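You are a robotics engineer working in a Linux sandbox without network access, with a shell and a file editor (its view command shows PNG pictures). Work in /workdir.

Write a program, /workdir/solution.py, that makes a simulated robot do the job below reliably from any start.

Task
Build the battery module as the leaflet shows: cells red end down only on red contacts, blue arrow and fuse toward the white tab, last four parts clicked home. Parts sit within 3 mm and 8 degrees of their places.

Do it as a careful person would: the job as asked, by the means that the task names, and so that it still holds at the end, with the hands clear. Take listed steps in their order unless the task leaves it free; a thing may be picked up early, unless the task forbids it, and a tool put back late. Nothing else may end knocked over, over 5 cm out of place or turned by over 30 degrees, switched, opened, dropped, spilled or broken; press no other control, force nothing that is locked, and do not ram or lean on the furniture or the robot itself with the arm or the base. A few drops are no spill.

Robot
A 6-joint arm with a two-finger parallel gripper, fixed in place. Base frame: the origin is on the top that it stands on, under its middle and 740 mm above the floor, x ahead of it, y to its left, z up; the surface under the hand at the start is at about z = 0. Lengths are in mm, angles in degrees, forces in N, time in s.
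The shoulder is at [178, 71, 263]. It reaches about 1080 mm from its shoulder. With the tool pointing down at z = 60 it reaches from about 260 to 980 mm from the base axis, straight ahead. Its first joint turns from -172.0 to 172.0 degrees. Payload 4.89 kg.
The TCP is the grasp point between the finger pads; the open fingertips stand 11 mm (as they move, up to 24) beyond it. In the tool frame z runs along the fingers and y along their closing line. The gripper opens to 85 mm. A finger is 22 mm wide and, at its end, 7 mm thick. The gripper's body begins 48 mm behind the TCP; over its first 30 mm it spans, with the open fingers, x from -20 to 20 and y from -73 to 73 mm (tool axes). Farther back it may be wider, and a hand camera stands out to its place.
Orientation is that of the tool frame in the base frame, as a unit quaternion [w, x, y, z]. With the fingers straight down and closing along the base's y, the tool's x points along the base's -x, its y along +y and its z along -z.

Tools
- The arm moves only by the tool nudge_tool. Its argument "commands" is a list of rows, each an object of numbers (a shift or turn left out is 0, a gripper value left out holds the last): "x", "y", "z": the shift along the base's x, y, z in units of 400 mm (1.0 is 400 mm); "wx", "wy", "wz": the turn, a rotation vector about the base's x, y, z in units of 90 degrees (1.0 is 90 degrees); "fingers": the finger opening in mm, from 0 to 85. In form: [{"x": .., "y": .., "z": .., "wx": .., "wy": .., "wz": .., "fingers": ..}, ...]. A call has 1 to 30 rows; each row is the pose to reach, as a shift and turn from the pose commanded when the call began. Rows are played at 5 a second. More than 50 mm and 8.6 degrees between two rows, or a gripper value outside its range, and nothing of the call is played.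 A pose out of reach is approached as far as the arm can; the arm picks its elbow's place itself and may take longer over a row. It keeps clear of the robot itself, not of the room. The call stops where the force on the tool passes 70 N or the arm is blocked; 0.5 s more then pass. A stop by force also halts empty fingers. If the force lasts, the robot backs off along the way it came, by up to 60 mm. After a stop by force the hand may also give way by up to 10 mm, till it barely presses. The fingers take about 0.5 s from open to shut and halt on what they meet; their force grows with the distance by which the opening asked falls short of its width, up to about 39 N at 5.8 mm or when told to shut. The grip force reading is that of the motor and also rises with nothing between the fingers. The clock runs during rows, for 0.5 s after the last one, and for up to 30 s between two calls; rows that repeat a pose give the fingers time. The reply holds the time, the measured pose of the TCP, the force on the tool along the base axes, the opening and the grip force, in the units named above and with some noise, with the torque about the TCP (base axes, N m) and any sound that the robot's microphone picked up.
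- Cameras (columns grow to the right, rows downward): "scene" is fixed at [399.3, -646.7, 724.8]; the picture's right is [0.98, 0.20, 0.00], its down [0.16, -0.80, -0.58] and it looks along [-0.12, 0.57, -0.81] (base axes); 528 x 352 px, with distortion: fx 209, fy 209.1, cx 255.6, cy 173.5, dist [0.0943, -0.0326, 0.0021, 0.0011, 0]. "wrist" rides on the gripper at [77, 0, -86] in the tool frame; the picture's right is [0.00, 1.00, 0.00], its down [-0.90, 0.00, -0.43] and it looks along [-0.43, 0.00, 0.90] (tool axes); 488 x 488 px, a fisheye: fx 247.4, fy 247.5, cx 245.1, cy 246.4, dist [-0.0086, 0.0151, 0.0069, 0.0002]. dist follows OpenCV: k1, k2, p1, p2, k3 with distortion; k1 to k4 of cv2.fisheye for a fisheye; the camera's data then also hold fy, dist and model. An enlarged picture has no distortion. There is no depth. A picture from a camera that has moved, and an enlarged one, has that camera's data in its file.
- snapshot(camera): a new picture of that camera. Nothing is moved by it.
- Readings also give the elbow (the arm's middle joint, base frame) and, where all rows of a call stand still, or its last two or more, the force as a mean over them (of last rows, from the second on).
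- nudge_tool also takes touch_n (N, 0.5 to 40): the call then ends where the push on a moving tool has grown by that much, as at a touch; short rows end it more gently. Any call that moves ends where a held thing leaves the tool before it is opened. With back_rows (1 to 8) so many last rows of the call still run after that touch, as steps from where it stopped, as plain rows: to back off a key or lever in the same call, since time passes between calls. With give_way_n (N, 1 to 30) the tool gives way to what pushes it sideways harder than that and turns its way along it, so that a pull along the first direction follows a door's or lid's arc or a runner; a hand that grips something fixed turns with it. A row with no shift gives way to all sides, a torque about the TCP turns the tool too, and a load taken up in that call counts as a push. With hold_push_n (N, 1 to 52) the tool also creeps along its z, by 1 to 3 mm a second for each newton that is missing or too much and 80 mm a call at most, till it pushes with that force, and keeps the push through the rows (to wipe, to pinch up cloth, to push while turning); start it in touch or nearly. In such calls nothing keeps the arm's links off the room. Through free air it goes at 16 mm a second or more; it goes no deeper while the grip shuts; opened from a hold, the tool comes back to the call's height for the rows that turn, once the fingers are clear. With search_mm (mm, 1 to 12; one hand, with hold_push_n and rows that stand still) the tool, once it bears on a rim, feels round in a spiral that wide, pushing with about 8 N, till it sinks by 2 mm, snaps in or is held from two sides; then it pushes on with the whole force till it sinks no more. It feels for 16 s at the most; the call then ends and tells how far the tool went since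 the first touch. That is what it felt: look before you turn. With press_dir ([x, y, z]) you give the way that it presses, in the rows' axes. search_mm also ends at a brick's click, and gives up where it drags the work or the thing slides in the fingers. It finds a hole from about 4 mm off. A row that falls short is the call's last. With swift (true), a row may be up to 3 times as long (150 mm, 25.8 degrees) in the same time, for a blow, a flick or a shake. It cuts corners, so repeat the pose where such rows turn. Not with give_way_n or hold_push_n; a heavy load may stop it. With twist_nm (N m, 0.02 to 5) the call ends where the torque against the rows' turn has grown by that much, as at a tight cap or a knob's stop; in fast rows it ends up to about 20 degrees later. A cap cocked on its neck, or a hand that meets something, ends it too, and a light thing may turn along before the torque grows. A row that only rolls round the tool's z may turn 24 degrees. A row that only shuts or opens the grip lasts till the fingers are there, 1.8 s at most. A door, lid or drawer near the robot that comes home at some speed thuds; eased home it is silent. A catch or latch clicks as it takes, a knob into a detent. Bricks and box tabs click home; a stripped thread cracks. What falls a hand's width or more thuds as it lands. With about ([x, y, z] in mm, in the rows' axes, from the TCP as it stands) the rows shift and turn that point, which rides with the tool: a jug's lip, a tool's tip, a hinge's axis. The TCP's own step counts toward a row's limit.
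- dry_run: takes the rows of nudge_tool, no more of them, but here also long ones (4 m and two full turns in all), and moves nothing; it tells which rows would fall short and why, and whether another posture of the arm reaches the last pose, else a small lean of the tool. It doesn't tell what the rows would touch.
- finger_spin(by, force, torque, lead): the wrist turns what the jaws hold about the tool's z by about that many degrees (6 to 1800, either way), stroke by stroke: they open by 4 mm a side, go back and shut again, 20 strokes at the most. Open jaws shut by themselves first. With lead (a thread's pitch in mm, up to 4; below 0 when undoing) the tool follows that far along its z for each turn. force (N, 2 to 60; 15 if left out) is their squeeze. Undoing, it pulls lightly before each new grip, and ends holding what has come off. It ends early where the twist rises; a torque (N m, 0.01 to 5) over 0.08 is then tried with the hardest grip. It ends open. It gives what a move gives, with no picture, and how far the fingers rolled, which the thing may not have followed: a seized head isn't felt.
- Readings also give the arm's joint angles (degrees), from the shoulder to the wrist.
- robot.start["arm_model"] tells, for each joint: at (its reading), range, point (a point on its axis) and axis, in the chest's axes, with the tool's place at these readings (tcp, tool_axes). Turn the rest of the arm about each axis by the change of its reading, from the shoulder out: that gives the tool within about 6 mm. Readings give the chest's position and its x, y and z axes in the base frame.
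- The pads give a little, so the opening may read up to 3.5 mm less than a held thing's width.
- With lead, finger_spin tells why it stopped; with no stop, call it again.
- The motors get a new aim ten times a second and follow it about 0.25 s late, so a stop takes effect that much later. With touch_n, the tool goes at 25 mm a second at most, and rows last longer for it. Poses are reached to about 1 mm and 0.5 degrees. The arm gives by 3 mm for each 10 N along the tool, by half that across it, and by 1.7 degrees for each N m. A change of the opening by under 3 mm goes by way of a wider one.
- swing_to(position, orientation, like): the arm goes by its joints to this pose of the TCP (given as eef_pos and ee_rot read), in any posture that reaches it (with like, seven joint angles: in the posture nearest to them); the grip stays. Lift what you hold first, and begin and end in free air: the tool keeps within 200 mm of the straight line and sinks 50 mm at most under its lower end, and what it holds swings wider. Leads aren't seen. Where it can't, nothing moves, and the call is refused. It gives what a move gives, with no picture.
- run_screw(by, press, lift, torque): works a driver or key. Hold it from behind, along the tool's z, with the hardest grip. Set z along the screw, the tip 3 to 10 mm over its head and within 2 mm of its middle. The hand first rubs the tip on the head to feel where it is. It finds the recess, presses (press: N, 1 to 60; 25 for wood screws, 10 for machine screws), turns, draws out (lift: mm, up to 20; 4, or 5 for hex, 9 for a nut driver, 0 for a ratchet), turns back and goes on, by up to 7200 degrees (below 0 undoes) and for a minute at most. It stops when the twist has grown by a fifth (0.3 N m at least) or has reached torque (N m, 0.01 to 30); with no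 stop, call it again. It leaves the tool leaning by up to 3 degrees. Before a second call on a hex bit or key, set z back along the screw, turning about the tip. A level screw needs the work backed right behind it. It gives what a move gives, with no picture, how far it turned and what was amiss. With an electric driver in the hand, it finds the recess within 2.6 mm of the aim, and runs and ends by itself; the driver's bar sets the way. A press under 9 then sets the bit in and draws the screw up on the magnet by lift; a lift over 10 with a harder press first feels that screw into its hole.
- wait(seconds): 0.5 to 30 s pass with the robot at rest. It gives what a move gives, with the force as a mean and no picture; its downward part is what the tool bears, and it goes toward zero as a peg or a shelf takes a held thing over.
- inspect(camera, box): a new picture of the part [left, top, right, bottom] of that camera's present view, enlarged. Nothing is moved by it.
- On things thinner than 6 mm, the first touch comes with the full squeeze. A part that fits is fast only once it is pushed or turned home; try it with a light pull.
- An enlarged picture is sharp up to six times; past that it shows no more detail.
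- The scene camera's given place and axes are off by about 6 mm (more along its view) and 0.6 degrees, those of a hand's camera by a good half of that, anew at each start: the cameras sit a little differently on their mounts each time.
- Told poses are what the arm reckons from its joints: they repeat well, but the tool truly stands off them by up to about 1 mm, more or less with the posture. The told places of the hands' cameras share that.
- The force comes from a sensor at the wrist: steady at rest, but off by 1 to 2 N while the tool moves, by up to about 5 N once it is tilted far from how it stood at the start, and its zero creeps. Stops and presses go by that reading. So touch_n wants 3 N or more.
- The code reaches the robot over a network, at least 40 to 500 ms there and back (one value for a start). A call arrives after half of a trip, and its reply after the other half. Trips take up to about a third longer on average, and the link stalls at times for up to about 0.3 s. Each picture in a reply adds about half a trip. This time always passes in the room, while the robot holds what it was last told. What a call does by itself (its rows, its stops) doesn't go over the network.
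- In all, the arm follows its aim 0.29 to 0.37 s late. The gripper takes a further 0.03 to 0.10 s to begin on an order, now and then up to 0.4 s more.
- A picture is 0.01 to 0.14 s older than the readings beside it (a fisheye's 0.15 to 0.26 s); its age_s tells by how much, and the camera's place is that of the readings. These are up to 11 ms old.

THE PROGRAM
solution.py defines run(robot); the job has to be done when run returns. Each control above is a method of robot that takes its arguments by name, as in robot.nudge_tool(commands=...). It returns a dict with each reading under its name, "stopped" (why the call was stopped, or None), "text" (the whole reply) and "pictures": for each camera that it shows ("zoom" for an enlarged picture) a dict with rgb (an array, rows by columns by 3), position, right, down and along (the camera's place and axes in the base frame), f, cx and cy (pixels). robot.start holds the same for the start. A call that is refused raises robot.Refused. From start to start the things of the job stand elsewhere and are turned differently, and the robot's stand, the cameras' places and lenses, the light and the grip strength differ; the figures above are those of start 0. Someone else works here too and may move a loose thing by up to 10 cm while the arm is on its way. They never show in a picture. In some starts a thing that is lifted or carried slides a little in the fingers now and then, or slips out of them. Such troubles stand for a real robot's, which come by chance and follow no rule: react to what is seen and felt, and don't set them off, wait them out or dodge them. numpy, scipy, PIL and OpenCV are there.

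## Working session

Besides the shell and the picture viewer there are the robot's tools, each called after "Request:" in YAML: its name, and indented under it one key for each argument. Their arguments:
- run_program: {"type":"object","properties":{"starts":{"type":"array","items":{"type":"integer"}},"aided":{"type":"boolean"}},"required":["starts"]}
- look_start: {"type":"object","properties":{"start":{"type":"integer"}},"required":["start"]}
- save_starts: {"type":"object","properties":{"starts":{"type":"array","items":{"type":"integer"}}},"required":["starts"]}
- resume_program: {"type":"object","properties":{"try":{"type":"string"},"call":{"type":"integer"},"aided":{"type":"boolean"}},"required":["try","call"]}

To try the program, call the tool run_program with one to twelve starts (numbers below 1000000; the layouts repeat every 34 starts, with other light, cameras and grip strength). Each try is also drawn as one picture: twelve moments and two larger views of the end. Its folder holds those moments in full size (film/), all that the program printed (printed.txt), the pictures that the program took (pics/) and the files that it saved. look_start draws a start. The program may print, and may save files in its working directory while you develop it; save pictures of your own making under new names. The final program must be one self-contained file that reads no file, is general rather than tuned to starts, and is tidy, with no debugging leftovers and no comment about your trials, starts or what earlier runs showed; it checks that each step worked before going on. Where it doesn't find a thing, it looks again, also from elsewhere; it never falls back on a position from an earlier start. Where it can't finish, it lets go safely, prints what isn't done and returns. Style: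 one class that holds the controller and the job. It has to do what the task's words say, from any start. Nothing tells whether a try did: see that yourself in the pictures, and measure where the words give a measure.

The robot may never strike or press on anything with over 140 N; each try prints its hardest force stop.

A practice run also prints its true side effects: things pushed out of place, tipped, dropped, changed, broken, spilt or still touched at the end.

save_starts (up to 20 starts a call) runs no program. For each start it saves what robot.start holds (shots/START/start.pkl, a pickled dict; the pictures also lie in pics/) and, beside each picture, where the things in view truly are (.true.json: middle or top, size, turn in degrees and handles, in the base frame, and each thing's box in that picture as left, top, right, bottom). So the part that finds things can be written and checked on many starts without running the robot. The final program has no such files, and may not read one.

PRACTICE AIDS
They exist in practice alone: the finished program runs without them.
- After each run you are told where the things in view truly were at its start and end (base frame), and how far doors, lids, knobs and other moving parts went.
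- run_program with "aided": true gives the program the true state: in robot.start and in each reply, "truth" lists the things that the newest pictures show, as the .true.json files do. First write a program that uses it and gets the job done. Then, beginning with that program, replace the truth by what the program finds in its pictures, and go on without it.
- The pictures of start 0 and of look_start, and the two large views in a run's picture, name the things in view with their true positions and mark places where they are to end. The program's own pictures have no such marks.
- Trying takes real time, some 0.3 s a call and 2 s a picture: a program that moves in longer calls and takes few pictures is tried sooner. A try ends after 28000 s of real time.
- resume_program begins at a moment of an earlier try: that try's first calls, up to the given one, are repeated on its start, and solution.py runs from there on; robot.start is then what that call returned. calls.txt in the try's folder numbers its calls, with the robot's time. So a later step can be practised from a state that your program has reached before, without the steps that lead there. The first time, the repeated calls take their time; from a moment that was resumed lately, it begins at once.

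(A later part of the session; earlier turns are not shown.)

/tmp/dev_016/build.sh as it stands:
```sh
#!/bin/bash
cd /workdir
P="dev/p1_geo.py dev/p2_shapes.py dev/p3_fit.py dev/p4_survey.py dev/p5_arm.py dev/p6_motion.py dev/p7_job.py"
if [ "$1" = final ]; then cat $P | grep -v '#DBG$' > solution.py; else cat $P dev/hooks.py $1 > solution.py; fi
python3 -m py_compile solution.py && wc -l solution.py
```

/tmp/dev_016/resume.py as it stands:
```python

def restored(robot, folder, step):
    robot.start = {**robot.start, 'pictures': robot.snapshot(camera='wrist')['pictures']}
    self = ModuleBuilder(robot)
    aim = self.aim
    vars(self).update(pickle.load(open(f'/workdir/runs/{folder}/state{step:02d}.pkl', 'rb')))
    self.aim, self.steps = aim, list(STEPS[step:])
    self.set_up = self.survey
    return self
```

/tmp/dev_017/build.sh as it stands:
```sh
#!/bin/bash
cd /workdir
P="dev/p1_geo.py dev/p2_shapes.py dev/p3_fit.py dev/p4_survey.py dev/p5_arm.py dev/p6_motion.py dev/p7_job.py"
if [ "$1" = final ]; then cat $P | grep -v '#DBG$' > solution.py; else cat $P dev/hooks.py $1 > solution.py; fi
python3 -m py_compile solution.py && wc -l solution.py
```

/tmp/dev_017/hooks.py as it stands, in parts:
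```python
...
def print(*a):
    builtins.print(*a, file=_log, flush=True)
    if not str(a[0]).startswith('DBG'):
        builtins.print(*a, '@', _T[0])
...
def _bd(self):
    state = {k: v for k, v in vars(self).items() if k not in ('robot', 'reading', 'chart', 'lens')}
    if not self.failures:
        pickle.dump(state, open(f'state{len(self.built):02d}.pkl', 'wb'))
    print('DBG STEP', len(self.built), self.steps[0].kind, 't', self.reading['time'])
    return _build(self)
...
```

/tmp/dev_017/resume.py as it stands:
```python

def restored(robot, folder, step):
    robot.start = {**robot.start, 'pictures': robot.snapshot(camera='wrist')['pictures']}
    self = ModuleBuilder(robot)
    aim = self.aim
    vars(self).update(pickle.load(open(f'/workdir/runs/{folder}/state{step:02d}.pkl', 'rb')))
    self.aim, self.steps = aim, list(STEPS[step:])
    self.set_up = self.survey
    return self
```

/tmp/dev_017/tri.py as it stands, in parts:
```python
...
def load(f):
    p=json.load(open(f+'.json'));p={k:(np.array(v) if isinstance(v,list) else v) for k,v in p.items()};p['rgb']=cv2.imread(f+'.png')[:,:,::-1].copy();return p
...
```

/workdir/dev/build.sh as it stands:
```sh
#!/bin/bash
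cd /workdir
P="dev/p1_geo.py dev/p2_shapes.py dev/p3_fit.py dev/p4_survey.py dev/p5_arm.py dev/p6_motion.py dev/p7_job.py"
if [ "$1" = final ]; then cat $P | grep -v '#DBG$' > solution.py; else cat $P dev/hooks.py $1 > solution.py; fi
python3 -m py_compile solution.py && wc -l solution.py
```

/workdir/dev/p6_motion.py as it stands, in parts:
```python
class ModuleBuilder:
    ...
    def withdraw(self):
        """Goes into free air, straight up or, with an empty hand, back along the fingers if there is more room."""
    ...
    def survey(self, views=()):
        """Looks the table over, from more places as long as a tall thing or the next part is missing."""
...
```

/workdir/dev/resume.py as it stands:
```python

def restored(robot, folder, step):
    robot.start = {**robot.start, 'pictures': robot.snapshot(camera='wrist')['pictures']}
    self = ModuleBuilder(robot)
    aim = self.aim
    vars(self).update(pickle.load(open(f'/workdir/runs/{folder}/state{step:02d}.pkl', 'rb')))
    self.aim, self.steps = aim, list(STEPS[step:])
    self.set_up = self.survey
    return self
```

```bash
cd /workdir && cat dev/p6_motion.py
```

```text
class ModuleBuilder:
    """The controller and the job.  A step that goes wrong raises RuntimeError and is tried anew."""

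    def __init__(self, robot):
        self.robot = robot
        self.reading = robot.start
        self.aim = self.tool
        self.opening = OPEN
        self.lens = make_view(robot.start["pictures"]["wrist"])
        self.mount = inverse(self.tool) @ self.lens.pose
        self.mount_error = np.eye(4)
        self.steps = list(STEPS)
        self.base = None
        self.chart = None
        self.fixed = []
        self.things = []
        self.built = []
        self.held = None
        self.left_at = None
        self.snaps = 0
        self.failures = 0
        self.chance = np.random.default_rng(0)

    # ------------------------------------------------------------ readings and plain moves

    @property
    def tool(self):
        w, x, y, z = self.reading["ee_rot"]
        pose = shift(*self.reading["eef_pos"])
        pose[:3, :3] = Rotation.from_quat([x, y, z, w]).as_matrix()
        return pose

    @property
    def force(self):
        return np.array(self.reading["wrist_force"])

    @property
    def gap(self):
        return self.reading["finger_gap"]

    def ask(self, control, **arguments):
        """Calls one of the robot's controls, and keeps count of the parts heard to snap in and to pop out."""
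        try:
            reply = getattr(self.robot, control)(**arguments)
        except self.robot.Refused as refusal:
            raise RuntimeError(f"the robot refused: {refusal}") from refusal
        for line in reply["text"].splitlines():
            if line.startswith("heard:"):
                self.snaps += line.count("snap") - line.count("pop")
                print('DBG', line, self.snaps, control)  #DBG
        return reply

    def play(self, poses, **options):
        """Moves through poses that lie a row apart.  Returns whether the last one was reached."""
        for first in range(0, len(poses), 30):
            part = poses[first:first + 30]
            rows = [{**row, "fingers": float(self.opening)} for row in rows_between(self.aim, part)]
            self.reading = self.ask("nudge_tool", commands=rows, **options)
            cut = bool(self.reading["stopped"]) or "out of reach" in self.reading["text"]
            self.aim = self.tool if cut else part[-1]
            if self.held and self.gap < self.held.grip.at.width and not holds(self.held.grip, self.gap):
                kind, self.held = self.held.kind, None
                raise RuntimeError(f"the {kind} has left the fingers")
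            if cut:
                return False
        return True

    def arrive(self, poses):
        """Plays a way through free air.  It ends with a short row, which the arm meets most exactly, and a rest."""
        goal, before = poses[-1], ([self.aim] + poses)[-2]
        back = spot(before) - spot(goal)
        last = shift(*(3.0 * unit(back) if np.linalg.norm(back) > 3.0 else (0, 0, 3.0))) @ goal
        if not self.play(poses[:-1] + [last, goal, goal]):
            raise RuntimeError(f"the arm did not get there ({self.reading['stopped'] or 'out of reach'})")
        if np.linalg.norm(self.force) < 6:
            self.aim = self.tool

    def move(self, goal, step=45.0):
        self.arrive(straight(self.aim, goal, step))

    def feel(self, goal, push=5.0, step=4.0, slow=8.0):
        """Moves toward the goal, the last stretch slowly.  Returns whether it touched something on the way."""
        ahead = spot(goal) - spot(self.aim)
        near = shift(*(-unit(ahead) * slow)) @ goal
        fast = straight(self.aim, near, step) if np.linalg.norm(ahead) > slow + 2 else []
        return not self.play(fast + straight(([self.aim] + fast)[-1], goal, 1.6), touch_n=push)

    def creep(self, floor, limit, unloaded):
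        """Goes straight down bit by bit, till the tool is at floor, a snap or pop is heard, or it pushes with limit."""
        snaps = self.snaps
        for _ in range(50):
            if self.tool[2, 3] <= floor or self.snaps != snaps or self.force[2] - unloaded > limit:
                break
            self.play([shift(z=-0.8) @ self.aim])
            print('DBG creep', round(self.tool[2, 3] - floor, 1), self.force - [0, 0, unloaded])  #DBG

    def ease_off(self):
        self.play([shift(z=max(self.tool[2, 3] - self.aim[2, 3], 0.0)) @ self.aim] * 2)

    def set_fingers(self, opening):
        self.opening = min(opening, OPEN)
        self.play([self.aim] * 3)

    def back_off(self, length=HOVER):
        self.move(self.aim @ shift(z=-length), 15)

    def withdraw(self):
        """Goes into free air, straight up or, with an empty hand, back along the fingers if there is more room."""
        self.aim = self.tool
        ways = [[shift(*(way * length)) @ self.aim for length in range(10, 260, 10)]
                for way in ([np.array([0, 0, 1.0])] + ([] if self.held else [-self.aim[:3, 2]]))]
        rooms = [np.minimum(self.free_room(way), 1.5) for way in ways]
        best = int(np.argmax([room[:10].sum() for room in rooms]))
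        self.play(ways[best][:max(np.argmax(rooms[best]), 2) + 1])

    # ------------------------------------------------------------ planning ways

    def obstacles(self, but=None, wary=False):
        """wary widens the tall loose things by as far as someone may have moved them."""
        found = [(thing.pose, thing.solids) for thing in self.fixed + self.things + self.built if thing is not but]
        for thing in self.things if wary else ():
            if thing.kind in ("cell", "case") and rest_of(thing.pose) != SIDE:
                solid = thing.solids[-1]
                found.append((shift(*thing.pose[:2, 3]), [disc(solid.half[0] + 100, 0, solid.upper[0, 2] + RACK_Z)]))
        return found + [(np.eye(4), STAND)]

    def room(self, poses, opening, load=None, but=None, wary=False):
        """For each tool pose, the least clearance as a share of what it should be: 1 is enough."""
        poses = np.array(poses)
        reached, _, links, radii = posture(poses)
        balls = hand_balls(opening)
        off_table = balls[:, 4] > 3
        if load is not None:
            balls, off_table = np.vstack([balls, load]), np.append(off_table, np.ones(len(load), bool))
        centres = np.concatenate([np.einsum("nij,bj->nbi", poses[:, :3, :3], balls[:, :3]) + poses[:, None, :3, 3],
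                                  links], axis=1)
        gaps = np.where(np.append(off_table, np.ones(len(radii), bool)), centres[..., 2], np.inf)
        for pose, solids in self.obstacles(but, wary):
            reach = 130 + max(np.linalg.norm(np.abs(solid.middle) + solid.half) for solid in solids)
            near = np.sum((centres - pose[:3, 3]) ** 2, axis=-1) < reach ** 2
            gaps[near] = np.minimum(gaps[near], distance(solids, carry(inverse(pose), centres[near])))
        share = (gaps - np.append(balls[:, 3], radii)) / np.append(balls[:, 4], np.full(len(radii), 20.0))
        return np.where(reached, np.minimum(share.min(axis=1), 3.0), -9.0)

    def free_room(self, poses, wary=False):
        """The room for the hand as it is now, with what it holds."""
        if self.held is None:
            return self.room(poses, self.opening, wary=wary)
        rims = np.vstack([rim[::3 if solid.round else 1] for solid in self.held.solids for rim in (solid.lower, solid.upper)])
        load = np.column_stack([carry(self.held.in_hand, rims), np.tile([3.0, 10.0], (len(rims), 1))])
        return self.room(poses, self.held.grip.at.width, load, wary=wary)

    def in_reach(self, poses):
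        picks = np.unique(np.linspace(0, len(poses) - 1, 30).round().astype(int))
        reply = self.ask("dry_run", commands=rows_between(self.aim, [poses[k] for k in picks]))
        return "fall short" not in reply["text"]

    def way_to(self, goal, wary):
        """The lowest clear way: out and up, round the first joint, and down and in."""
        start = self.aim
        needed = np.clip(self.free_room([start, goal]).min() - 0.15, -9.0, 1.0 if wary else 0.7)
        lowest, far, checks = min(start[2, 3], goal[2, 3]), apart(start, goal) > 120, 0
        for rise, bulge, slant in sorted(itertools.product(range(0, 400, 25), (0, 80, 160), (400, 30)), key=lambda way: sum(way[:2])):
            up, down = (way_up(pose, lowest + rise, slant) for pose in (start, goal))
            crossing = swing_round(up[-1], down[-1], bulge)
            if self.free_room(crossing, far and wary).min() < (1.0 if rise or far else needed):
                continue
            way = joined(up) + crossing + joined(down[::-1])
            if self.free_room(joined([start] + way, 16.0)).min() >= needed:
                if self.in_reach(way):
                    return way
                checks += 1
                print('DBG dry run falls short', rise, bulge, spot(goal))  #DBG
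                if checks == 8:
                    break
        return None

    def travel(self, *goals):
        """Goes to the first of the goals that a clear way leads to, and returns its number."""
        for wary, (number, goal) in itertools.product((True, False), enumerate(goals[:6])):
            way = self.way_to(goal, wary)
            if way is not None:
                if number or not wary: print('DBG travel option', number, wary)  #DBG
                self.arrive(way)
                return number
        print('DBG no way', spot(self.aim), [spot(g) for g in goals[:3]], self.free_room([self.aim, *goals[:6]]))  #DBG
        raise RuntimeError("there is no clear way")

    def effort(self, goals):
        """How far the last joint has to turn for each goal, with a charge for the ends of its range."""
        rolls = posture(np.array([self.aim, *goals]))[1]
        return np.abs(rolls[1:] - rolls[0]) + 4 * np.maximum(np.abs(rolls[1:]) - 140, 0)

    def scatter(self, size, count):
        """Random numbers that grow with the failures at this step, so that no try repeats the one before."""
        return self.chance.uniform(-size, size, count) * min(self.failures, 4)

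    # ------------------------------------------------------------ looking

    def take_picture(self, picture):
        view = make_view(picture, self.mount_error)
        view.screens = [(self.tool, finger_solids(self.gap))]
        return view

    def snapshot(self):
        view = self.take_picture(self.ask("snapshot", camera="wrist")["pictures"]["wrist"])
        if self.held:
            view.screens.append((self.tool @ self.held.in_hand, self.held.solids))
        return view

    def close_up(self, shape, pose, margin=8.0):
        """An enlarged picture of the place where this shape should be."""
        points = carry(pose, np.vstack([rim for solid in shape.solids for rim in (solid.lower, solid.upper)]))
        self.lens.pose = self.tool @ self.mount @ self.mount_error
        pixels = project(self.lens, points)
        nearest = np.linalg.norm(points - spot(self.lens.pose), axis=1).min()
        half = max(np.ptp(pixels, axis=0).max() / 2 + margin * self.lens.focal[0] / nearest, 30.0)
        size = np.array(self.lens.rgb.shape[1::-1])
        middle = np.clip((pixels.min(axis=0) + pixels.max(axis=0)) / 2, 40, size - 40)
        box = [*np.maximum(middle - half, 0), *np.minimum(middle + half, size)]
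        reply = self.ask("inspect", camera="wrist", box=[int(round(edge)) for edge in box])
        return self.take_picture(reply["pictures"]["zoom"])

    def overview(self, place, facing):
        """A wide picture from high above the place, or from as near to that as the arm gets."""
        middle = SHOULDER[:2] + polar(600, 0.8 * bearing(place - SHOULDER[:2]))
        goals = [hand(*(place + share * (middle - place) + polar(self.mount[0, 3], yaw)), 340, yaw)
                 for share in (0.0, 0.2, 0.4, 0.6) for yaw in facing + np.array([180, 0, 150, 210])]
        if not self.held:
            self.opening = OPEN
        self.travel(*(goal for goal, room in zip(goals, self.free_room(goals)) if room >= 1))
        return self.snapshot()

    def look_from_above(self, thing, anew=False):
        """Brings the hand over the thing, where nothing hides it from the camera; anew, to see it from another side."""
        shape, eye = SHAPES[thing.kind], spot(self.aim @ self.mount)
        middle = carry(thing.pose, [0, 0, shape.height / 2])
        top = max(carry(thing.pose, rim)[:, 2].max() for solid in shape.solids for rim in (solid.lower, solid.upper))
        goals = [hand(*middle[:2], top, yaw, lean) @ shift(z=-110) for lean in (0, 15, -15, 30, -30, 45, -45)
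                 for yaw in range(0, 360, 30)]
        self.opening = OPEN
        cost = self.effort(goals) + 15 * np.array([180 - tilt(goal) for goal in goals]) + self.scatter(60, len(goals))
        if anew:
            cost += [20 * max(110 - np.linalg.norm(spot(goal @ self.mount) - eye), 0) for goal in goals]
        ranked = [k for k in np.argsort(cost) if self.free_room([goals[k]])[0] >= 1][:24]
        ranked.sort(key=lambda k: cost[k] + 1500 * self.covered(thing, goals[k]))
        self.travel(*(goals[k] for k in ranked))

    def covered(self, thing, tool):
        """The share of the thing that others hide from the camera, with the tool at this pose."""
        rims = np.vstack([thing.solids[0].lower[::3], thing.solids[0].upper[::3]])
        return np.mean(hidden(carry(thing.pose, rims), spot(tool @ self.mount), self.screens_near(thing)))

    def screens_near(self, thing):
        others = [other for other in self.things + self.built if other is not thing and other.kind not in FURNITURE]
        return [(other.pose, other.solids) for other in others if apart(other.pose, thing.pose) < 160] + [(np.eye(4), STAND[:1])]

    def find_base(self):
        """The base's rough pose, from where the hand is or from an arc of places round the robot."""
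        self.move(shift(z=340 - self.aim[2, 3]) @ self.aim)
        for azimuth in (None, *(bearing(spot(self.aim)) + change for change in (0, 35, -35, 70, 105, -70))):
            try:
                view = self.snapshot() if azimuth is None else self.overview(polar(560, azimuth), azimuth + 90)
            except RuntimeError:
                continue
            for _, pose in matches(make_chart([view], shift(*view.pose[:2, 3]), (450, 450)), BASE_PATTERN, 1, 0.6):
                return pose
        raise RuntimeError("the base is not to be seen")

    def set_up(self):
        """Finds the base and the things round it, and measures on the base how the camera sits on the hand."""
        self.mount_error, self.fixed = np.eye(4), []
        self.base = self.find_base()
        views = [self.overview(carry(self.base, [*place, 0])[:2], bearing(self.base[:3, 0])) for place in LOOKOUTS[:3]]
        for _, pose in matches(make_chart(views, self.base, (120, 120)), BASE_PATTERN, 1, 0.5):
            self.base = pose
        self.take_stock(views)
        x, y = self.base[:2, 3]
        straight_on = bearing(spot(self.base) - SHOULDER) - 15
        rolls = np.array([135, 45, -45, -135]) * np.sign(posture(self.aim[None])[1][0] + 0.01)
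        close = []
        for roll, z in zip(rolls, (200, 110, 200, 110)):
            goals = [hand(x, y, z + more, straight_on - roll + change) for more in (0, 40, 80) for change in (0, 20, -20)]
            self.travel(*(goal for goal, room in zip(goals, self.free_room(goals)) if room >= 1.5))
            close.append(self.close_up(SHAPES["base"], self.base))
        self.base, self.mount_error, support = calibrate(close, self.base)
        print('DBG cal', round(support, 2), spot(self.base), bearing(self.base[:3, 0]), spot(self.mount_error), rotation_vector(self.mount_error))  #DBG
        if support < 0.6:
            raise RuntimeError("the base's contacts are not to be made out")
        for view in views:
            view.pose = view.pose @ self.mount_error
        self.fixed = []
        self.take_stock(views)
        self.survey(views)

    def take_stock(self, views):
        """Finds the parts that are not built in yet, and what else stands on the table."""
        astray = [thing for thing in self.things if thing.floor]
        known = self.fixed + astray + ([self.held] if self.held else [])
        wanted = Counter([step.kind for step in self.steps] + list(FURNITURE)) - Counter(thing.kind for thing in known)
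        leaflets = [thing for thing in self.fixed if thing.kind == "leaflet"]
        self.chart = make_chart(views, self.base, CHART_SIZE)
        hide(self.chart, np.eye(4), STAND)
        hide(self.chart, self.base, SHAPES["fixture"].solids[1:])
        for thing in leaflets + astray + self.built:
            hide(self.chart, thing.pose, thing.solids)
        found = find_things(self.chart, wanted, 0.6 if self.failures < 3 else 0.45)
        self.fixed = [thing_at("fixture", self.base)] + leaflets + [thing for thing in found if thing.kind == "leaflet"]
        self.things = astray + [thing for thing in found if thing.kind != "leaflet"]
        print('DBG stock', [(t.kind, *carry(t.pose, [0, 0, SHAPES[t.kind].height / 2])[:2].round().astype(int).tolist(), round(t.score, 2)) for t in found if t.score < 0.85 or len(self.built) == 99], 'missing', dict(wanted - Counter(thing.kind for thing in found)))  #DBG

    def survey(self, views=()):
        """Looks the table over, from more places as long as a tall thing or the next part is missing."""
        views = list(views)
        for count in range(3, len(LOOKOUTS) + 1, 2):
            if len(views) < count:
                places = [carry(self.base, [*place, 0])[:2] + self.scatter(15, 2) for place in LOOKOUTS[len(views):count]]
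                for place in sorted(places, key=lambda place: np.linalg.norm(place - self.aim[:2, 3])):
                    views.append(self.overview(place, bearing(self.base[:3, 0])))
                self.take_stock(views)
            found = self.things + ([self.held] if self.held else [])
            missing = Counter(step.kind for step in self.steps) - Counter(thing.kind for thing in found)
            if count > min(self.failures, 8) and len(self.fixed) > 1 and not set(missing) & {"cell", "case", *(step.kind for step in self.steps[:1])}:
                return
        chart = make_chart(views, self.base, CHART_SIZE)
        for thing in self.fixed + self.things:
            if thing.kind in ("leaflet", "board", "cell"):
                hide(chart, thing.pose, thing.solids)
        strays = [find_stray(chart, kind, self.fixed + self.things + self.built) for kind in missing if kind in STRAY_COLOURS]
        self.things += [stray for stray in strays if stray] + find_things(self.chart, missing, patterns=FALLEN)

    def check_table(self, but=None):
        """Makes sure that the loose things near the hand still lie where they did."""
        view = self.snapshot()
        for thing in self.things:
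            if thing is not but and thing.kind not in FURNITURE and thing.pattern:
                colour, z, points, enough = thing.pattern.patches[0]
                points = carry(upright(footing(thing.kind, thing.pose)), np.column_stack([points, 0 * points[:, 0] + z])[::7])
                eye, pixels = spot(view.pose), project(view, points)
                screens = self.screens_near(thing) + view.screens
                seen = (unit(eye - points)[:, 2] > 0.6) & (np.linalg.norm(pixels - view.centre, axis=1) < view.focal[0])
                seen &= within(view, pixels) & ~hidden(points, eye, screens)
                if seen.mean() > 0.9 and sample(colour_classes(view)[colour], pixels[seen]).max() < 0.3:
                    raise RuntimeError(f"the {thing.kind} has been moved")

    def locate(self, thing, views, span=15.0):
        """Fits a loose thing's shape to close pictures; it may lie askew on something."""
        shape, rest, screens = SHAPES[thing.kind], rest_of(thing.pose), self.screens_near(thing)
        lying = resting(thing.kind, rest)
        place = footing(thing.kind, thing.pose)
        if span:
            yaws = range(0, 360 if rest == SIDE else max(shape.period, 1), 10)
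            guesses = [standing(*place[:2, 3], thing.floor, yaw) @ lying for yaw in yaws]
            place = scan(views, shape, guesses, span, 2.5, screens) @ inverse(lying)
        level = upright(place)
        level[2, 3] = thing.floor
        fits = [fit(views, shape, level @ lying, [4, 4, 0, 0, 0, 8], level, screens=screens)]
        if thing.kind == "cell" and rest != SIDE and not thing.floor:
            eye = spot(views[-1].pose)
            raised = shift(*(RACK_Z * (eye - spot(level)) / (eye[2] - 50))) @ level
            raised[2, 3] = RACK_Z
            fits.append(fit(views, shape, raised @ lying, [4, 4, 0, 0, 0, 0], level, screens=screens))
        pose, support = max(fits, key=lambda result: result[1])
        if support < 0.8 and (thing.kind, rest) != ("case", UP):
            starts = [place] + [level @ shift(z=4) @ turn(*polar(9, way)) for way in range(0, 360, 90)]
            for start in starts[:5 if thing.kind in ("board", "fuse") or rest == SIDE else 1]:
                askew = fit(views, shape, start @ lying, [5, 5, 6, 9, 9, 8], start, (4, 3, 2, 2, 1.2, 0.8, 0.8), screens)
                if askew[1] > support + 0.06:
                    pose, support = askew[0], askew[1] - 0.05
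        self.debug('locate', thing.kind, views, pose, support, screens, [round(f[1], 2) for f in fits])  #DBG
        return pose, support

    def examine(self, thing):
        """Goes over a loose thing and measures it; from two sides if it lies in some odd way.  Returns the pictures."""
        shape = SHAPES[thing.kind]
        self.look_from_above(thing)
        self.check_table(but=thing)
        views = [self.close_up(shape, thing.pose, 16)]
        pose, support = self.locate(thing, views)
        if thing.kind in LYING and (thing.floor or (self.failures and support < (0.45 if thing.kind in REVERSIBLE else 0.7))):
            views = [self.close_up(shape, thing.pose, 40)]
            self.look_from_above(thing, anew=True)
            views.append(self.close_up(shape, thing.pose, 40))
            pose, support = self.locate(thing, views)
            free, merit = fit_freely(views, shape, carry(thing.pose, [0, 0, shape.height / 2]), self.screens_near(thing))
            self.debug('free', thing.kind, views, free, merit, self.screens_near(thing))  #DBG
            if merit > support + 0.05:
                pose, support = free, merit
                thing.floor = footing(thing.kind, pose)[2, 3]
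        self.confirm(thing, views[-1], pose, support)
        return views

    def confirm(self, thing, view, pose, support):
        """Takes over a measured pose, if the thing's edges and colours bear it out."""
        least = 0.6 if thing.kind in STRAY_COLOURS else 0.35
        if support < least or painted(view, SHAPES[thing.kind], pose, self.screens_near(thing)) < 0.4:
            thing.floor = 0.0
            raise RuntimeError(f"the {thing.kind} is not where it was seen")
        thing.pose = righted(thing.kind, pose)

    def look_in_hand(self):
        """Measures how the held part sits between the fingers, where it may have slid or swung."""
        held, shape = self.held, SHAPES[self.held.kind]
        guess, pivot = self.tool @ held.in_hand, self.tool @ held.grip.pivot
        view = self.close_up(shape, guess, 14)
        view.screens += self.screens_near(thing_at(held.kind, guess))
        pose, support = fit_in_hand(view, shape, guess, pivot)
        self.debug('in hand', held.kind, [view], pose, support, (), spot(inverse(self.tool) @ pose) - spot(held.in_hand), rotation_vector(inverse(self.tool) @ pose @ inverse(held.in_hand)))  #DBG
        if support < 0.33:
            held.in_hand, held.doubt = shift(z=15) @ held.as_taken, 25.0
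            raise RuntimeError(f"the {held.kind} is not to be made out in the hand")
        held.in_hand = inverse(self.tool) @ along_pads(pose @ inverse(guess), pivot) @ guess
```

```bash
cd /workdir && cat dev/p7_job.py
```

```text
    # ------------------------------------------------------------ taking and setting down

    def rank_grips(self, thing, goals):
        """The grips that there is room for, best first; those that also suit one of the goals come before all others."""
        grips = grips_of(thing.kind, thing.pose)
        if not grips:
            raise RuntimeError(f"the {thing.kind} lies so that it cannot be gripped")
        rooms = np.zeros(len(grips))
        for opening in {grip.opening for grip in grips}:
            picks = [k for k, grip in enumerate(grips) if grip.opening == opening]
            poses = [pose for k in picks for pose in (grips[k].pose, grips[k].pose @ shift(z=-20), grips[k].pose @ shift(z=-HOVER),
                                                      shift(z=LIFT) @ grips[k].pose)]
            rooms[picks] = self.room(poses, opening, but=thing).reshape(-1, 4).min(axis=1)
        efforts, ranked = self.effort([grip.pose for grip in grips]), []
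        for grip, room, effort, luck in zip(grips, rooms, efforts, self.scatter(0.4, len(grips))):
            if room > 0:
                grip.room, grip.suits = room, room > 0.4 and bool(self.seats_for(thing.kind, inverse(grip.pose) @ thing.pose, grip, goals))
                grip.cost = (0 if grip.suits else 5 + abs(grip.lean) / 20) + 6 * max(1 - room, 0) - 0.4 * min(room, 2) \
                    + effort / 200 - (grip.opening - grip.at.width) / 12 + grip.at.charge + luck
                if thing.kind == "fuse" and grip.suits:
                    grip.cost += abs(grip.lean - 33) / 30
                ranked.append(grip)
        return sorted(ranked, key=lambda grip: grip.cost)

    def seats_for(self, kind, in_hand, grip, goals):
        """Those of the goals that a part can be brought to as it is held, best first."""
        steep = 63 if kind == "fuse" else 14
        goals = [goal for goal in goals if 180 - tilt(goal @ inverse(in_hand)) < steep]
        if not goals or not grip.at.builds or (kind == "cell" and (grip.lean or (len(self.built) >= 3 and grip.at.point[2] < 55))):
            return []
        tools = [shift(z=self.steps[0].clear) @ goal @ inverse(in_hand) for goal in goals]
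        rooms = self.room(tools, grip.at.width + 6)
        costs = self.effort(tools) - 60 * np.minimum(rooms, 2)
        return [goals[k] for k in np.argsort(costs) if rooms[k] >= 0.8]

    def squeeze(self, thing, grip):
        """Shuts the fingers and makes sure that they have the part."""
        self.set_fingers(0.0)
        if not holds(grip, self.gap):
            self.set_fingers(0.0)
        if not holds(grip, self.gap):
            print('DBG missed gap', self.gap, self.force)  #DBG
            self.set_fingers(grip.opening)
            raise RuntimeError(f"the fingers missed the {thing.kind}")
        in_hand = along_pads(inverse(self.tool) @ grip.pose, grip.pivot) @ inverse(grip.pose) @ thing.pose
        self.things = [other for other in self.things if other is not thing]
        self.held = Record(kind=thing.kind, solids=thing.solids, grip=grip, in_hand=in_hand, as_taken=in_hand,
                           doubt=0.0 if grip.at.builds else 10.0)

    def take(self, thing, goals):
        """Looks closely at a part and picks it up.  Returns whether the grip suits the goals."""
        views = self.examine(thing)
        grips = self.rank_grips(thing, goals)[:8]
        grip = grips[self.travel(*(grip.pose @ shift(z=-HOVER) for grip in grips))]
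        print('DBG grip', thing.kind, 'lean', grip.lean, 'room', round(grip.room, 2), 'suits', grip.suits, 'open', grip.opening)  #DBG
        on_part = inverse(thing.pose) @ grip.pose
        if self.covered(thing, self.tool) < 0.4:
            views.append(self.close_up(SHAPES[thing.kind], thing.pose))
            self.confirm(thing, views[-1], *self.locate(thing, views, span=0))
        grip.pose = thing.pose @ on_part
        self.opening = grip.opening
        self.move(grip.pose @ shift(z=-HOVER + 8))
        if self.feel(grip.pose, slow=5) and np.linalg.norm(spot(self.tool) - spot(grip.pose)) > 2.5:
            raise RuntimeError(f"the fingers met something on the way to the {thing.kind}")
        self.squeeze(thing, grip)
        self.move(shift(z=LIFT) @ self.aim, 8)
        return grip.suits

    def let_go(self, spare=8.0):
        """Opens the fingers a little.  Returns the part, at the pose where it was left."""
        held, self.held = self.held, None
        thing = thing_at(held.kind, self.tool @ held.in_hand)
        self.set_fingers(max(self.gap, held.grip.at.width) + spare)
        return thing

    def set_down(self, pose):
        """Lowers the held part to this pose on the table and opens the fingers round it."""
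        doubt = self.held.doubt
        if not doubt:
            self.look_in_hand()
        tool = pose @ inverse(self.held.in_hand)
        self.move(shift(z=7 + doubt) @ tool, 15)
        if not self.feel(shift(z=-4 - doubt) @ tool, 3.5, slow=11 + 2 * doubt) or self.tool[2, 3] > tool[2, 3] + 4 + doubt:
            raise RuntimeError(f"the {self.held.kind} did not come down on the table")
        thing = self.let_go()
        thing.pose = righted(thing.kind, pose)
        self.things.append(thing)
        return thing

    def regrip(self, thing, before, grip):
        """Turns the open fingers about a part that rests between them, and takes it again."""
        pivots = straight(self.aim @ before.pivot, grip.pose @ grip.pivot, 6.0, 6.0)
        poses = [shift(z=2.5) @ pivot @ inverse(grip.pivot) for pivot in pivots]
        if not self.play(poses + [grip.pose] * 2):
            raise RuntimeError(f"the fingers met something at the {thing.kind}")
        self.squeeze(thing, grip)

    def plan_turns(self, place, rest):
        """The stations at which the held part is set down at place and gripped anew, till it rests as wanted.

        Each has the part's pose, the tool's pose that sets it down, and the next grip.
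        """
        held, kind = self.held, self.held.kind
        carried = hand(0, 0, 0, 0, held.grip.lean) @ held.in_hand
        if kind == "case" and rest_of(carried) == SIDE:
            carried = hand(0, 0, 0, 0, held.grip.lean - 90 * np.sign(held.grip.lean)) @ held.in_hand
        pose = place @ turn(z=bearing(footing(kind, carried)[:3, 0])) @ resting(kind, rest_of(carried))
        stations = [Record(pose=pose, tool=pose @ inverse(held.in_hand), grip=None)]
        while rest not in (None, rest_of(righted(kind, pose))) and abs(held.in_hand[1, 2]) < 0.5:
            lying = rest_of(pose) == SIDE
            forward = not lying or ((pose[:3, 2] @ place[:3, 0] > 0) == (rest == DOWN))
            height, middle = LYING[kind]
            end = max(middle - 18, 0)
            point = (-end if forward else end, 0, height) if lying else (0, 0, middle + end)
            lean = (38 if lying else 50) if forward else -42
            grip = grip_of(place, pinch(point, 2 * height, 4, 1.5, ()), 0, lean, 8)
            stations[-1].grip = grip
            turned = turn(*(place[:3, 1] * (90 if forward else -90))) @ pose
            turned[:3, 3] += spot(place) - spot(footing(kind, turned))
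            stations.append(Record(pose=turned, tool=turned @ inverse(pose) @ grip.pose, grip=None))
            pose = turned
        return stations

    def open_places(self):
        """Places on the table with room round them for the held part, best first, each with its cost."""
        table = chart_map(self.chart, "table", 0)[..., 0] > 0.6
        clear = cv2.distanceTransform(np.pad(table, 1).astype(np.uint8), cv2.DIST_L2, 3)[1:-1, 1:-1] * GRID
        points, clear = self.chart.points[::10, ::10].reshape(-1, 3), clear[::10, ::10].ravel()
        for thing in self.things:
            clear = np.minimum(clear, distance(thing.solids, carry(inverse(thing.pose), points)))
        radius = np.linalg.norm(points[:, :2] - SHOULDER[:2], axis=1)
        cost = np.linalg.norm(points - spot(self.base), axis=1) + 0.3 * np.linalg.norm(points[:, :2] - self.aim[:2, 3], axis=1) \
            + 4 * np.maximum(100 - clear, 0) + 3 * np.maximum(np.abs(radius - 590) - 150, 0) + self.scatter(30, len(points))
        return [(cost[k], points[k, :2]) for k in np.argsort(cost) if clear[k] > self.held.solids[0].half[0] + 30]

    def plans_for(self, rest, goals):
        """Ways to set the held part down as plan_turns gives them, best first: those after which a grip suits the goals."""
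        options, suited, others = [], [], []
        for cost, place in self.open_places()[:60]:
            for yaw in range(0, 360, 45):
                stations = self.plan_turns(standing(*place, 0, yaw), rest)
                tools = [station.tool for station in stations] + [station.grip.pose for station in stations[:-1]]
                lifted = [shift(z=12) @ tool for tool in tools] + [tools[len(stations) - 1] @ shift(z=-HOVER)]
                room = self.room(lifted, self.held.grip.opening).min()
                if room >= 1.2:
                    options.append((cost + self.effort(tools).max() - 80 * min(room, 2), stations))
            if len(options) > 40:
                break
        for _, stations in sorted(options, key=lambda option: option[0]):
            left = thing_at(self.held.kind, righted(self.held.kind, stations[-1].pose))
            wanted = goals and len(suited) < 3 and len(others) < 20
            (suited if wanted and any(grip.suits for grip in self.rank_grips(left, goals)[:1]) else others).append(stations)
        return suited + others

    def rearrange(self, rest=None, goals=()):
        """Sets the held part down on an open stretch of the table, and turns it over there till it rests as wanted."""
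        plans = self.plans_for(rest, goals)
        if not plans:
            self.held.in_hand, self.held.doubt = self.held.as_taken, max(self.held.doubt, 15.0)
            plans = self.plans_for(None, ())
        stations = plans[self.travel(*(shift(z=HOVER) @ stations[0].tool for stations in plans))]
        self.check_table()
        for station, following in zip(stations, stations[1:] + [None]):
            before = self.held.grip
            thing = self.set_down(station.pose)
            if following:
                self.regrip(thing, before, station.grip)
                raised = [shift(z=25) @ tool @ station.grip.pivot for tool in (self.aim, following.tool)]
                raised[0][2, 3] = raised[1][2, 3] = max(raised[0][2, 3], raised[1][2, 3])
                self.arrive(straight(self.aim, raised[0] @ inverse(station.grip.pivot), 12)
                            + [pivot @ inverse(station.grip.pivot) for pivot in straight(*raised)])
        self.set_fingers(self.opening + 8)
        self.back_off()
        return thing

    def fetch(self, step, goals):
        """Takes a part for the step, so that it can be brought to one of the goals."""
        def trouble(thing):
            turns = {step.rest: 0, SIDE: 1 if step.rest == DOWN else 3}.get(rest_of(thing.pose), 2 if step.rest == DOWN else 4)
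            return 1000 * turns + apart(thing.pose, self.base) + self.scatter(150, 1)[0] - 9000 * bool(thing.floor)

        if not any(thing.kind == step.kind for thing in self.things):
            raise RuntimeError(f"no {step.kind} is to be seen")
        thing = min((thing for thing in self.things if thing.kind == step.kind), key=trouble)
        for _ in range(3):
            if self.take(thing, goals):
                return
            thing = self.rearrange(step.rest if step.kind in ("cell", "sleeve", "cap") else None, goals)
        raise RuntimeError(f"the {step.kind} could not be gripped as it is needed")

    # ------------------------------------------------------------ building

    def goals_for(self, step):
        """The poses that the step's part may end in: all turns of it that look the same."""
        under = self.base if step.on == "base" else next(thing.pose for thing in self.built if thing.kind == step.on)
        return [under @ standing(*step.at, yaw) @ resting(step.kind, step.rest)
                for yaw in range(0, 360, SHAPES[step.kind].period or 15)]

    def way_in(self, step, tool, start):
        """The tool's poses from start above the part's place to where the hand has done its part.

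        The case passes between the loose stack's middle and the base's, and draws the stack along further down.
        """
        if step.kind == "case":
            lean = spot(next(thing.pose for thing in self.built if thing.kind == "board")) - spot(self.base)
            heights = [start] + [height for height in (48, 20) if height < start - 3] + [step.slack]
            return [shift(*(lean[:2] * np.interp(height, [20, 48], [0, 0.65])), height) @ tool for height in heights]
        stop = step.slack if step.click else -3.0
        if step.kind == "cell" and step.clear:
            tips = carry(tool, [[side * 11, 0, tip_length(self.gap)] for side in (1, -1)])[:, 2].min()
            stop = CONTACT_Z + SHAPES["cell"].height + 1.5 - tips
        return [shift(z=start) @ tool, shift(z=stop) @ tool]

    def enter(self, step, tool, way, unloaded):
        """Feels the held part along its way in.  Returns whether it got past all that it can catch on."""
        if step.kind == "fuse":
            self.creep(way[-1][2, 3], 4.0, unloaded)
        elif step.kind == "case":
            for pose in way:
                if self.feel(pose, 3.5, 2.4):
                    break
        else:
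            self.feel(way[-1], 6.0, slow=step.slack + 4)
        print('DBG felt', spot(self.tool) - spot(tool), self.force, bool(self.reading["stopped"]))  #DBG
        return self.tool[2, 3] < (way[-1][2, 3] + 1.3 if step.click else max(way[-1][2, 3], tool[2, 3]) + step.slack)

    def insert(self, step, goals):
        """Brings the held part over its place and feels it in.  Where it catches: looks again, then tries to the sides."""
        held, snaps = self.held, self.snaps
        seats = self.seats_for(step.kind, held.in_hand, held.grip, goals)
        self.left_at = goals[0]
        self.left_at = seats[self.travel(*(shift(z=step.entry + 12) @ seat @ inverse(held.in_hand) for seat in seats))]
        start, lowest, asides = step.entry, np.inf, [None]
        while asides:
            aside = asides.pop(0)
            if aside is None:
                self.look_in_hand()
            tool = self.base @ shift(*(() if aside is None else aside)) @ inverse(self.base) @ self.left_at @ inverse(held.in_hand)
            entry, *way = self.way_in(step, tool, start)
            self.move(entry, 15)
            unloaded = self.force[2]
            entered = self.enter(step, tool, way, unloaded)
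            if entered and step.click and self.snaps == snaps:
                self.creep(tool[2, 3] - 6, step.click, unloaded)
            if self.snaps < snaps:
                raise RuntimeError("a part has popped out")
            if entered or self.snaps > snaps:
                self.ease_off()
                return
            caught = self.tool[2, 3] - tool[2, 3]
            if caught < lowest - 8:
                lowest, asides = caught, [None] + SIDE_STEPS
            start = caught + 8
            self.play(straight(self.aim, shift(z=tool[2, 3] + start + 3 - self.aim[2, 3]) @ self.aim, 8))
        raise RuntimeError(f"the {step.kind} does not go in")

    def inspect_built(self, step, goal):
        """Makes sure that the step's part sits in its place, and measures it and the part that it has moved along."""
        shape, views = SHAPES[step.kind], []
        thing = thing_at(step.kind, goal)
        top, screens = carry(goal, [0, 0, shape.height * (step.rest == UP)]), self.screens_near(thing)
        under = next((other for other in self.built if other.kind == step.on and step.on != "case"), None)
        self.opening = OPEN
        self.built.append(thing)
        try:
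            for yaws in ((0, 30, -30), (120, -120, 90, -90)):
                self.travel(*(hand(*top[:2], top[2] + 90, leaning(self.aim)[1] + yaw) for yaw in yaws))
                views.append(self.close_up(SHAPES[under.kind], under.pose) if under else self.close_up(shape, goal))
                starts = [scan(views, shape, [shift(z=z) @ goal], span, 1.5, screens) for z, span in ((0, 0), (0, 3), (6, 9), (14, 9))]
                fits = [fit(views, shape, start, [1.5, 1.5, 1.5, 1.5, 1.5, 3], screens=screens) for start in starts]
                pose, support = max(fits, key=lambda result: result[1] - 0.008 * np.linalg.norm(spot(result[0]) - spot(goal)))
                off, askew = spot(pose) - spot(goal), np.linalg.norm(rotation_vector(pose @ inverse(goal)))
                self.debug('built', step.kind, views, pose, support, screens, off, rotation_vector(pose @ inverse(goal)))  #DBG
                seated = support > 0.56 and np.linalg.norm(off[:2]) < (4.5 if under else 3.5) and abs(off[2]) < 3.5 and askew < 7
                if seated:
                    break
        finally:
            self.built.pop()
        self.left_at = None
        if not seated:
            if support > 0.56:
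                self.things.append(thing_at(step.kind, pose, floor=footing(step.kind, pose)[2, 3]))
            raise RuntimeError(f"the {step.kind} does not sit in its place")
        thing.pose = shift(*spot(pose)) @ shift(*-spot(goal)) @ goal
        if step.kind in ("bus plate", "board"):
            thing.pose = upright(pose)
        if under:
            shape = SHAPES[under.kind]
            screens = [(other.pose, other.solids) for other in self.built + [thing] if other.pose[2, 3] > under.pose[2, 3]]
            start = scan(views, shape, [under.pose], 3.75, 0.75, screens)
            pose, support = fit(views, shape, start, [1.5, 1.5, 0.3, 0, 0, 2], reaches=(1.5, 1.2, 0.8, 0.8), screens=screens)
            print('DBG under', under.kind, round(support, 2), spot(pose) - spot(under.pose), spot(pose) - spot(self.base), round(bearing(pose[:3, 0]) - bearing(self.base[:3, 0]), 1))  #DBG
            if support > 0.55:
                under.pose = pose
        self.built.append(thing)

    def secure(self):
        """Presses with the fingertips on the parts that should have snapped in, as long as one of the snaps is lacking."""
        due = [(step, thing) for step, thing in zip(STEPS, self.built) if step.click]
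        for step, thing in due[-1:] if len(due) > 2 else due:
            if self.snaps < len(due):
                point, self.opening = spot(thing.pose) + self.base[:3, :3] @ PRESS_POINTS[thing.kind], 0.0
                goals = [hand(*point[:2], point[2] + tip_length(0) + 10, bearing(self.base[:3, 0]) + yaw) for yaw in (0, 180)]
                self.travel(*(goals[k] for k in np.argsort(self.effort(goals))))
                unloaded = self.force[2]
                self.move(shift(z=-5) @ self.aim)
                self.creep(self.aim[2, 3] - 12, step.click + 2 * self.failures, unloaded)
                self.back_off(30)
        if self.snaps < len(due):
            raise RuntimeError("a part has not clicked home")

    def build(self):
        """Does the next step, or as much of it as is left after a mishap."""
        step = self.steps[0]
        if self.left_at is None:
            self.secure()
            goals = self.goals_for(step)
            self.fetch(step, goals)
            self.insert(step, goals)
            self.let_go(6.0)
            self.back_off(30)
        self.inspect_built(step, self.left_at)
        self.steps.pop(0)

    def attempt(self, action):
        """Returns whether the action worked."""
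        try:
            action()
        except RuntimeError as trouble:
            print(f"Trouble: {trouble}.")
            return False
        return True

    def recover(self):
        """Goes into free air, frees the hand, and looks the table over anew."""
        if self.left_at is not None and (self.held or apart(self.tool, self.base) > 120):
            self.left_at = None
        self.withdraw()
        if self.held and not self.attempt(self.rearrange):
            self.withdraw()
        if self.chart and self.steps:
            self.survey()
        if self.held:
            self.rearrange()

    def persist(self, action):
        """Tries an action till it works, with a recovery after each failure."""
        for failures in range(TRIES):
            self.failures = failures
            if (not failures or self.attempt(self.recover)) and self.attempt(action):
                return
        raise RuntimeError("too many tries have failed")

    def park(self):
        """Sets down what is still in the hand, and lifts the open hand clear."""
        self.attempt(self.withdraw)
        if self.held:
            self.attempt(self.rearrange)
        self.attempt(self.lower_and_release)
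        self.attempt(self.withdraw)

    def lower_and_release(self):
        """Lowers a part that is still held till it touches what is under it, and lets go."""
        if self.held:
            self.feel(shift(z=-self.aim[2, 3]) @ self.aim)
            self.let_go()

    def run(self):
        try:
            self.persist(self.set_up)
            while self.steps:
                self.persist(self.build)
            self.persist(self.secure)
            print("The module is built.")
        except RuntimeError as trouble:
            undone = [step.kind for step in self.steps] or ["the last click"]
            print(f"Given up, as {trouble}.  Not done: {', '.join(undone)}.")
        self.park()


def run(robot):
    ModuleBuilder(robot).run()
```

```bash
cd /workdir && sed -n 512,535p runs/017_start116/calls.txt | cut -c1-200; ls runs/017_start116/state*; cat > /tmp/extra116.py <<'EOF'
exec(open('/workdir/dev/resume.py').read())
def run(robot):
    self = restored(robot, '017_start116', 12)
    self.things = [t for t in self.things if t.kind != 'case']
    self.set_up = lambda: (self.withdraw(), self.survey())
    self.run()
EOF
dev/build.sh /tmp/extra116.py; python3 - <<'EOF'
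import pickle
s=pickle.load(open('/workdir/runs/017_start116/state12.pkl','rb'))
print(s.keys(), s['snaps'], [t.kind for t in s['things']])
EOF
```

```text
512 727.2 s nudge_tool
513 727.3 s inspect
514 728.6 s nudge_tool
515 732.0 s nudge_tool
516 733.5 s nudge_tool
517 735.1 s nudge_tool
518 735.3 s dry_run
519 738.0 s nudge_tool
520 739.3 s nudge_tool
521 739.4 s dry_run
522 741.1 s nudge_tool
523 741.1 s snapshot
524 741.3 s dry_run
525 743.6 s nudge_tool
526 743.6 s snapshot
527 743.8 s dry_run
528 747.5 s nudge_tool
529 747.5 s snapshot
530 750.0 s dry_run
531 752.1 s nudge_tool
532 752.2 s snapshot
533 752.3 s dry_run
534 754.6 s nudge_tool
535 754.7 s snapshot
runs/017_start116/state00.pkl
runs/017_start116/state01.pkl
runs/017_start116/state02.pkl
runs/017_start116/state03.pkl
runs/017_start116/state04.pkl
runs/017_start116/state05.pkl
runs/017_start116/state06.pkl
runs/017_start116/state07.pkl
runs/017_start116/state08.pkl
runs/017_start116/state09.pkl
runs/017_start116/state10.pkl
runs/017_start116/state11.pkl
runs/017_start116/state12.pkl
1808 solution.py
dict_keys(['aim', 'opening', 'mount', 'mount_error', 'steps', 'base', 'fixed', 'things', 'built', 'held', 'left_at', 'snaps', 'failures', 'chance']) 2 ['case', 'lid', 'rack', 'fuse block', 'rest']
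```

Request:
resume_program:
  try: "runs/017_start116"
  call: 520
  aided: true

```text
start 116: the program crashed; ended at 779 s after 29 calls; force stops 0; side effects: none; picture: runs/018_start116/film.png
truly, at the start (base frame, mm): green battery cell middle [798.0, -241.0, 33.0], turned 157.0 degrees; green battery cell middle [676.0, -303.0, 39.0], turned 143.0 degrees; green battery cell middle [644.0, -382.0, 33.0], turned -24.0 degrees; green battery cell middle [523.0, -323.0, 33.0], turned 153.0 degrees; green battery cell middle [702.0, -247.0, 39.0], turned -148.0 degrees; green battery cell middle [554.0, -99.0, 33.0], turned -22.0 degrees; green battery cell middle [493.0, -139.0, 33.0], turned 95.0 degrees; bus plate middle [351.0, -137.0, 27.0], turned 28.0 degrees; spacer sleeve middle [234.0, -246.0, 13.0], turned 37.0 degrees; guard board middle [248.0, -359.0, 16.0], turned 34.0 degrees; retainer cap middle [48.0, -517.0, 9.0], turned -51.0 degrees; orange fuse middle [55.0, -241.0, 5.0], turned 158.0 degrees; module case middle [541.0, -413.0, 68.0], turned -158.0 degrees; module lid middle [48.0, -392.0, 7.0], turned -168.0 degrees; board rest middle [206.0, -375.0, 5.0], turned 177.0 degrees; module leaflet middle [486.0, -606.0, 133.0], turned 173.0 degrees
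truly, at the end (base frame, mm): green battery cell middle [377.0, -325.0, 48.0], turned -20.0 degrees; green battery cell middle [376.0, -298.0, 48.0], turned 143.0 degrees; green battery cell middle [423.0, -324.0, 48.0], turned 117.0 degrees; green battery cell middle [399.0, -338.0, 48.0], turned 82.0 degrees; bus plate middle [399.0, -313.0, 100.0], turned -179.0 degrees; spacer sleeve middle [399.0, -312.0, 98.0], turned 68.0 degrees; guard board middle [399.0, -312.0, 121.0], turned -179.0 degrees; retainer cap middle [399.0, -313.0, 123.0], turned -93.0 degrees; orange fuse middle [398.0, -287.0, 132.0], turned -179.0 degrees; module case middle [590.0, -453.0, 43.0], turned -125.0 degrees; module lid middle [48.0, -392.0, 7.0], turned -168.0 degrees; board rest middle [205.0, -374.0, 5.0], turned 178.0 degrees; fuse block middle [145.0, -295.0, 9.0], turned 180.0 degrees
Traceback (most recent call last):
  File "solution.py", line 1808, in run
    self.run()
    ~~~~~~~~^^
  File "solution.py", line 1724, in run
    self.persist(self.build)
    ~~~~~~~~~~~~^^^^^^^^^^^^
  File "solution.py", line 1702, in persist
    if (not failures or self.attempt(self.recover)) and self.attempt(action):
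                                                        ~~~~~~~~~~~~^^^^^^^^
  File "solution.py", line 1680, in attempt
    action()
    ~~~~~~^^
  File "solution.py", line 1793, in _bd
    pickle.dump(state, open(f'state{len(self.built):02d}.pkl', 'wb'))
    ~~~~~~~~~~~^^^^^^^^^^^^^^^^^^^^^^^^^^^^^^^^^^^^^^^^^^^^^^^^^^^^^^
AttributeError: Can't get local object 'run.<locals>.<lambda>'
```

```bash
cd /workdir && sed -i "s/if k not in ('robot', 'reading', 'chart', 'lens')/if k not in ('robot', 'reading', 'chart', 'lens', 'set_up')/" dev/hooks.py && dev/build.sh /tmp/extra116.py; cat runs/018_start116/log.txt
```

```text
1808 solution.py
DBG stock [] missing {'case': 1}
DBG stock [('rest', 204, -372, 0.85)] missing {'case': 1}
DBG stock [] missing {'case': 1}
DBG stock [] missing {'case': 1}
```

Request:
resume_program:
  try: "runs/017_start116"
  call: 520
  aided: true

```text
start 116: the program ran to its end; ended at 1298 s after 353 calls; force stops 0; side effects: none; picture: runs/019_start116/film.png
truly, at the start (base frame, mm): green battery cell middle [798.0, -241.0, 33.0], turned 157.0 degrees; green battery cell middle [676.0, -303.0, 39.0], turned 143.0 degrees; green battery cell middle [644.0, -382.0, 33.0], turned -24.0 degrees; green battery cell middle [523.0, -323.0, 33.0], turned 153.0 degrees; green battery cell middle [702.0, -247.0, 39.0], turned -148.0 degrees; green battery cell middle [554.0, -99.0, 33.0], turned -22.0 degrees; green battery cell middle [493.0, -139.0, 33.0], turned 95.0 degrees; bus plate middle [351.0, -137.0, 27.0], turned 28.0 degrees; spacer sleeve middle [234.0, -246.0, 13.0], turned 37.0 degrees; guard board middle [248.0, -359.0, 16.0], turned 34.0 degrees; retainer cap middle [48.0, -517.0, 9.0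], turned -51.0 degrees; orange fuse middle [55.0, -241.0, 5.0], turned 158.0 degrees; module case middle [541.0, -413.0, 68.0], turned -158.0 degrees; module lid middle [48.0, -392.0, 7.0], turned -168.0 degrees; board rest middle [206.0, -375.0, 5.0], turned 177.0 degrees; module leaflet middle [486.0, -606.0, 133.0], turned 173.0 degrees
truly, at the end (base frame, mm): green battery cell middle [377.0, -325.0, 48.0], turned -20.0 degrees; green battery cell middle [423.0, -298.0, 48.0], turned -40.0 degrees; green battery cell middle [423.0, -324.0, 48.0], turned 117.0 degrees; green battery cell middle [399.0, -283.0, 48.0], turned -98.0 degrees; green battery cell middle [399.0, -338.0, 48.0], turned 82.0 degrees; bus plate middle [399.0, -313.0, 100.0], turned -179.0 degrees; spacer sleeve middle [399.0, -312.0, 98.0], turned 68.0 degrees; guard board middle [399.0, -312.0, 121.0], turned -179.0 degrees; retainer cap middle [399.0, -313.0, 123.0], turned -93.0 degrees; orange fuse middle [398.0, -287.0, 132.0], turned -179.0 degrees; module case middle [590.0, -453.0, 43.0], turned -125.0 degrees; module lid middle [48.0, -392.0, 7.0], turned -168.0 degrees; cell rack middle [650.0, -275.0, 9.0], turned -180.0 degrees
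Trouble: the case is not where it was seen. @ 787.2
Trouble: there is no clear way. @ 836.8
Trouble: there is no clear way. @ 864.7
Trouble: there is no clear way. @ 904.5
Trouble: there is no clear way. @ 941.4
Trouble: there is no clear way. @ 992.9
Trouble: there is no clear way. @ 1044.9
Trouble: there is no clear way. @ 1106.7
Trouble: there is no clear way. @ 1162.9
Trouble: there is no clear way. @ 1216.1
Trouble: there is no clear way. @ 1258.0
Trouble: there is no clear way. @ 1295.6
Given up, as too many tries have failed.  Not done: case, lid. @ 1295.6
```

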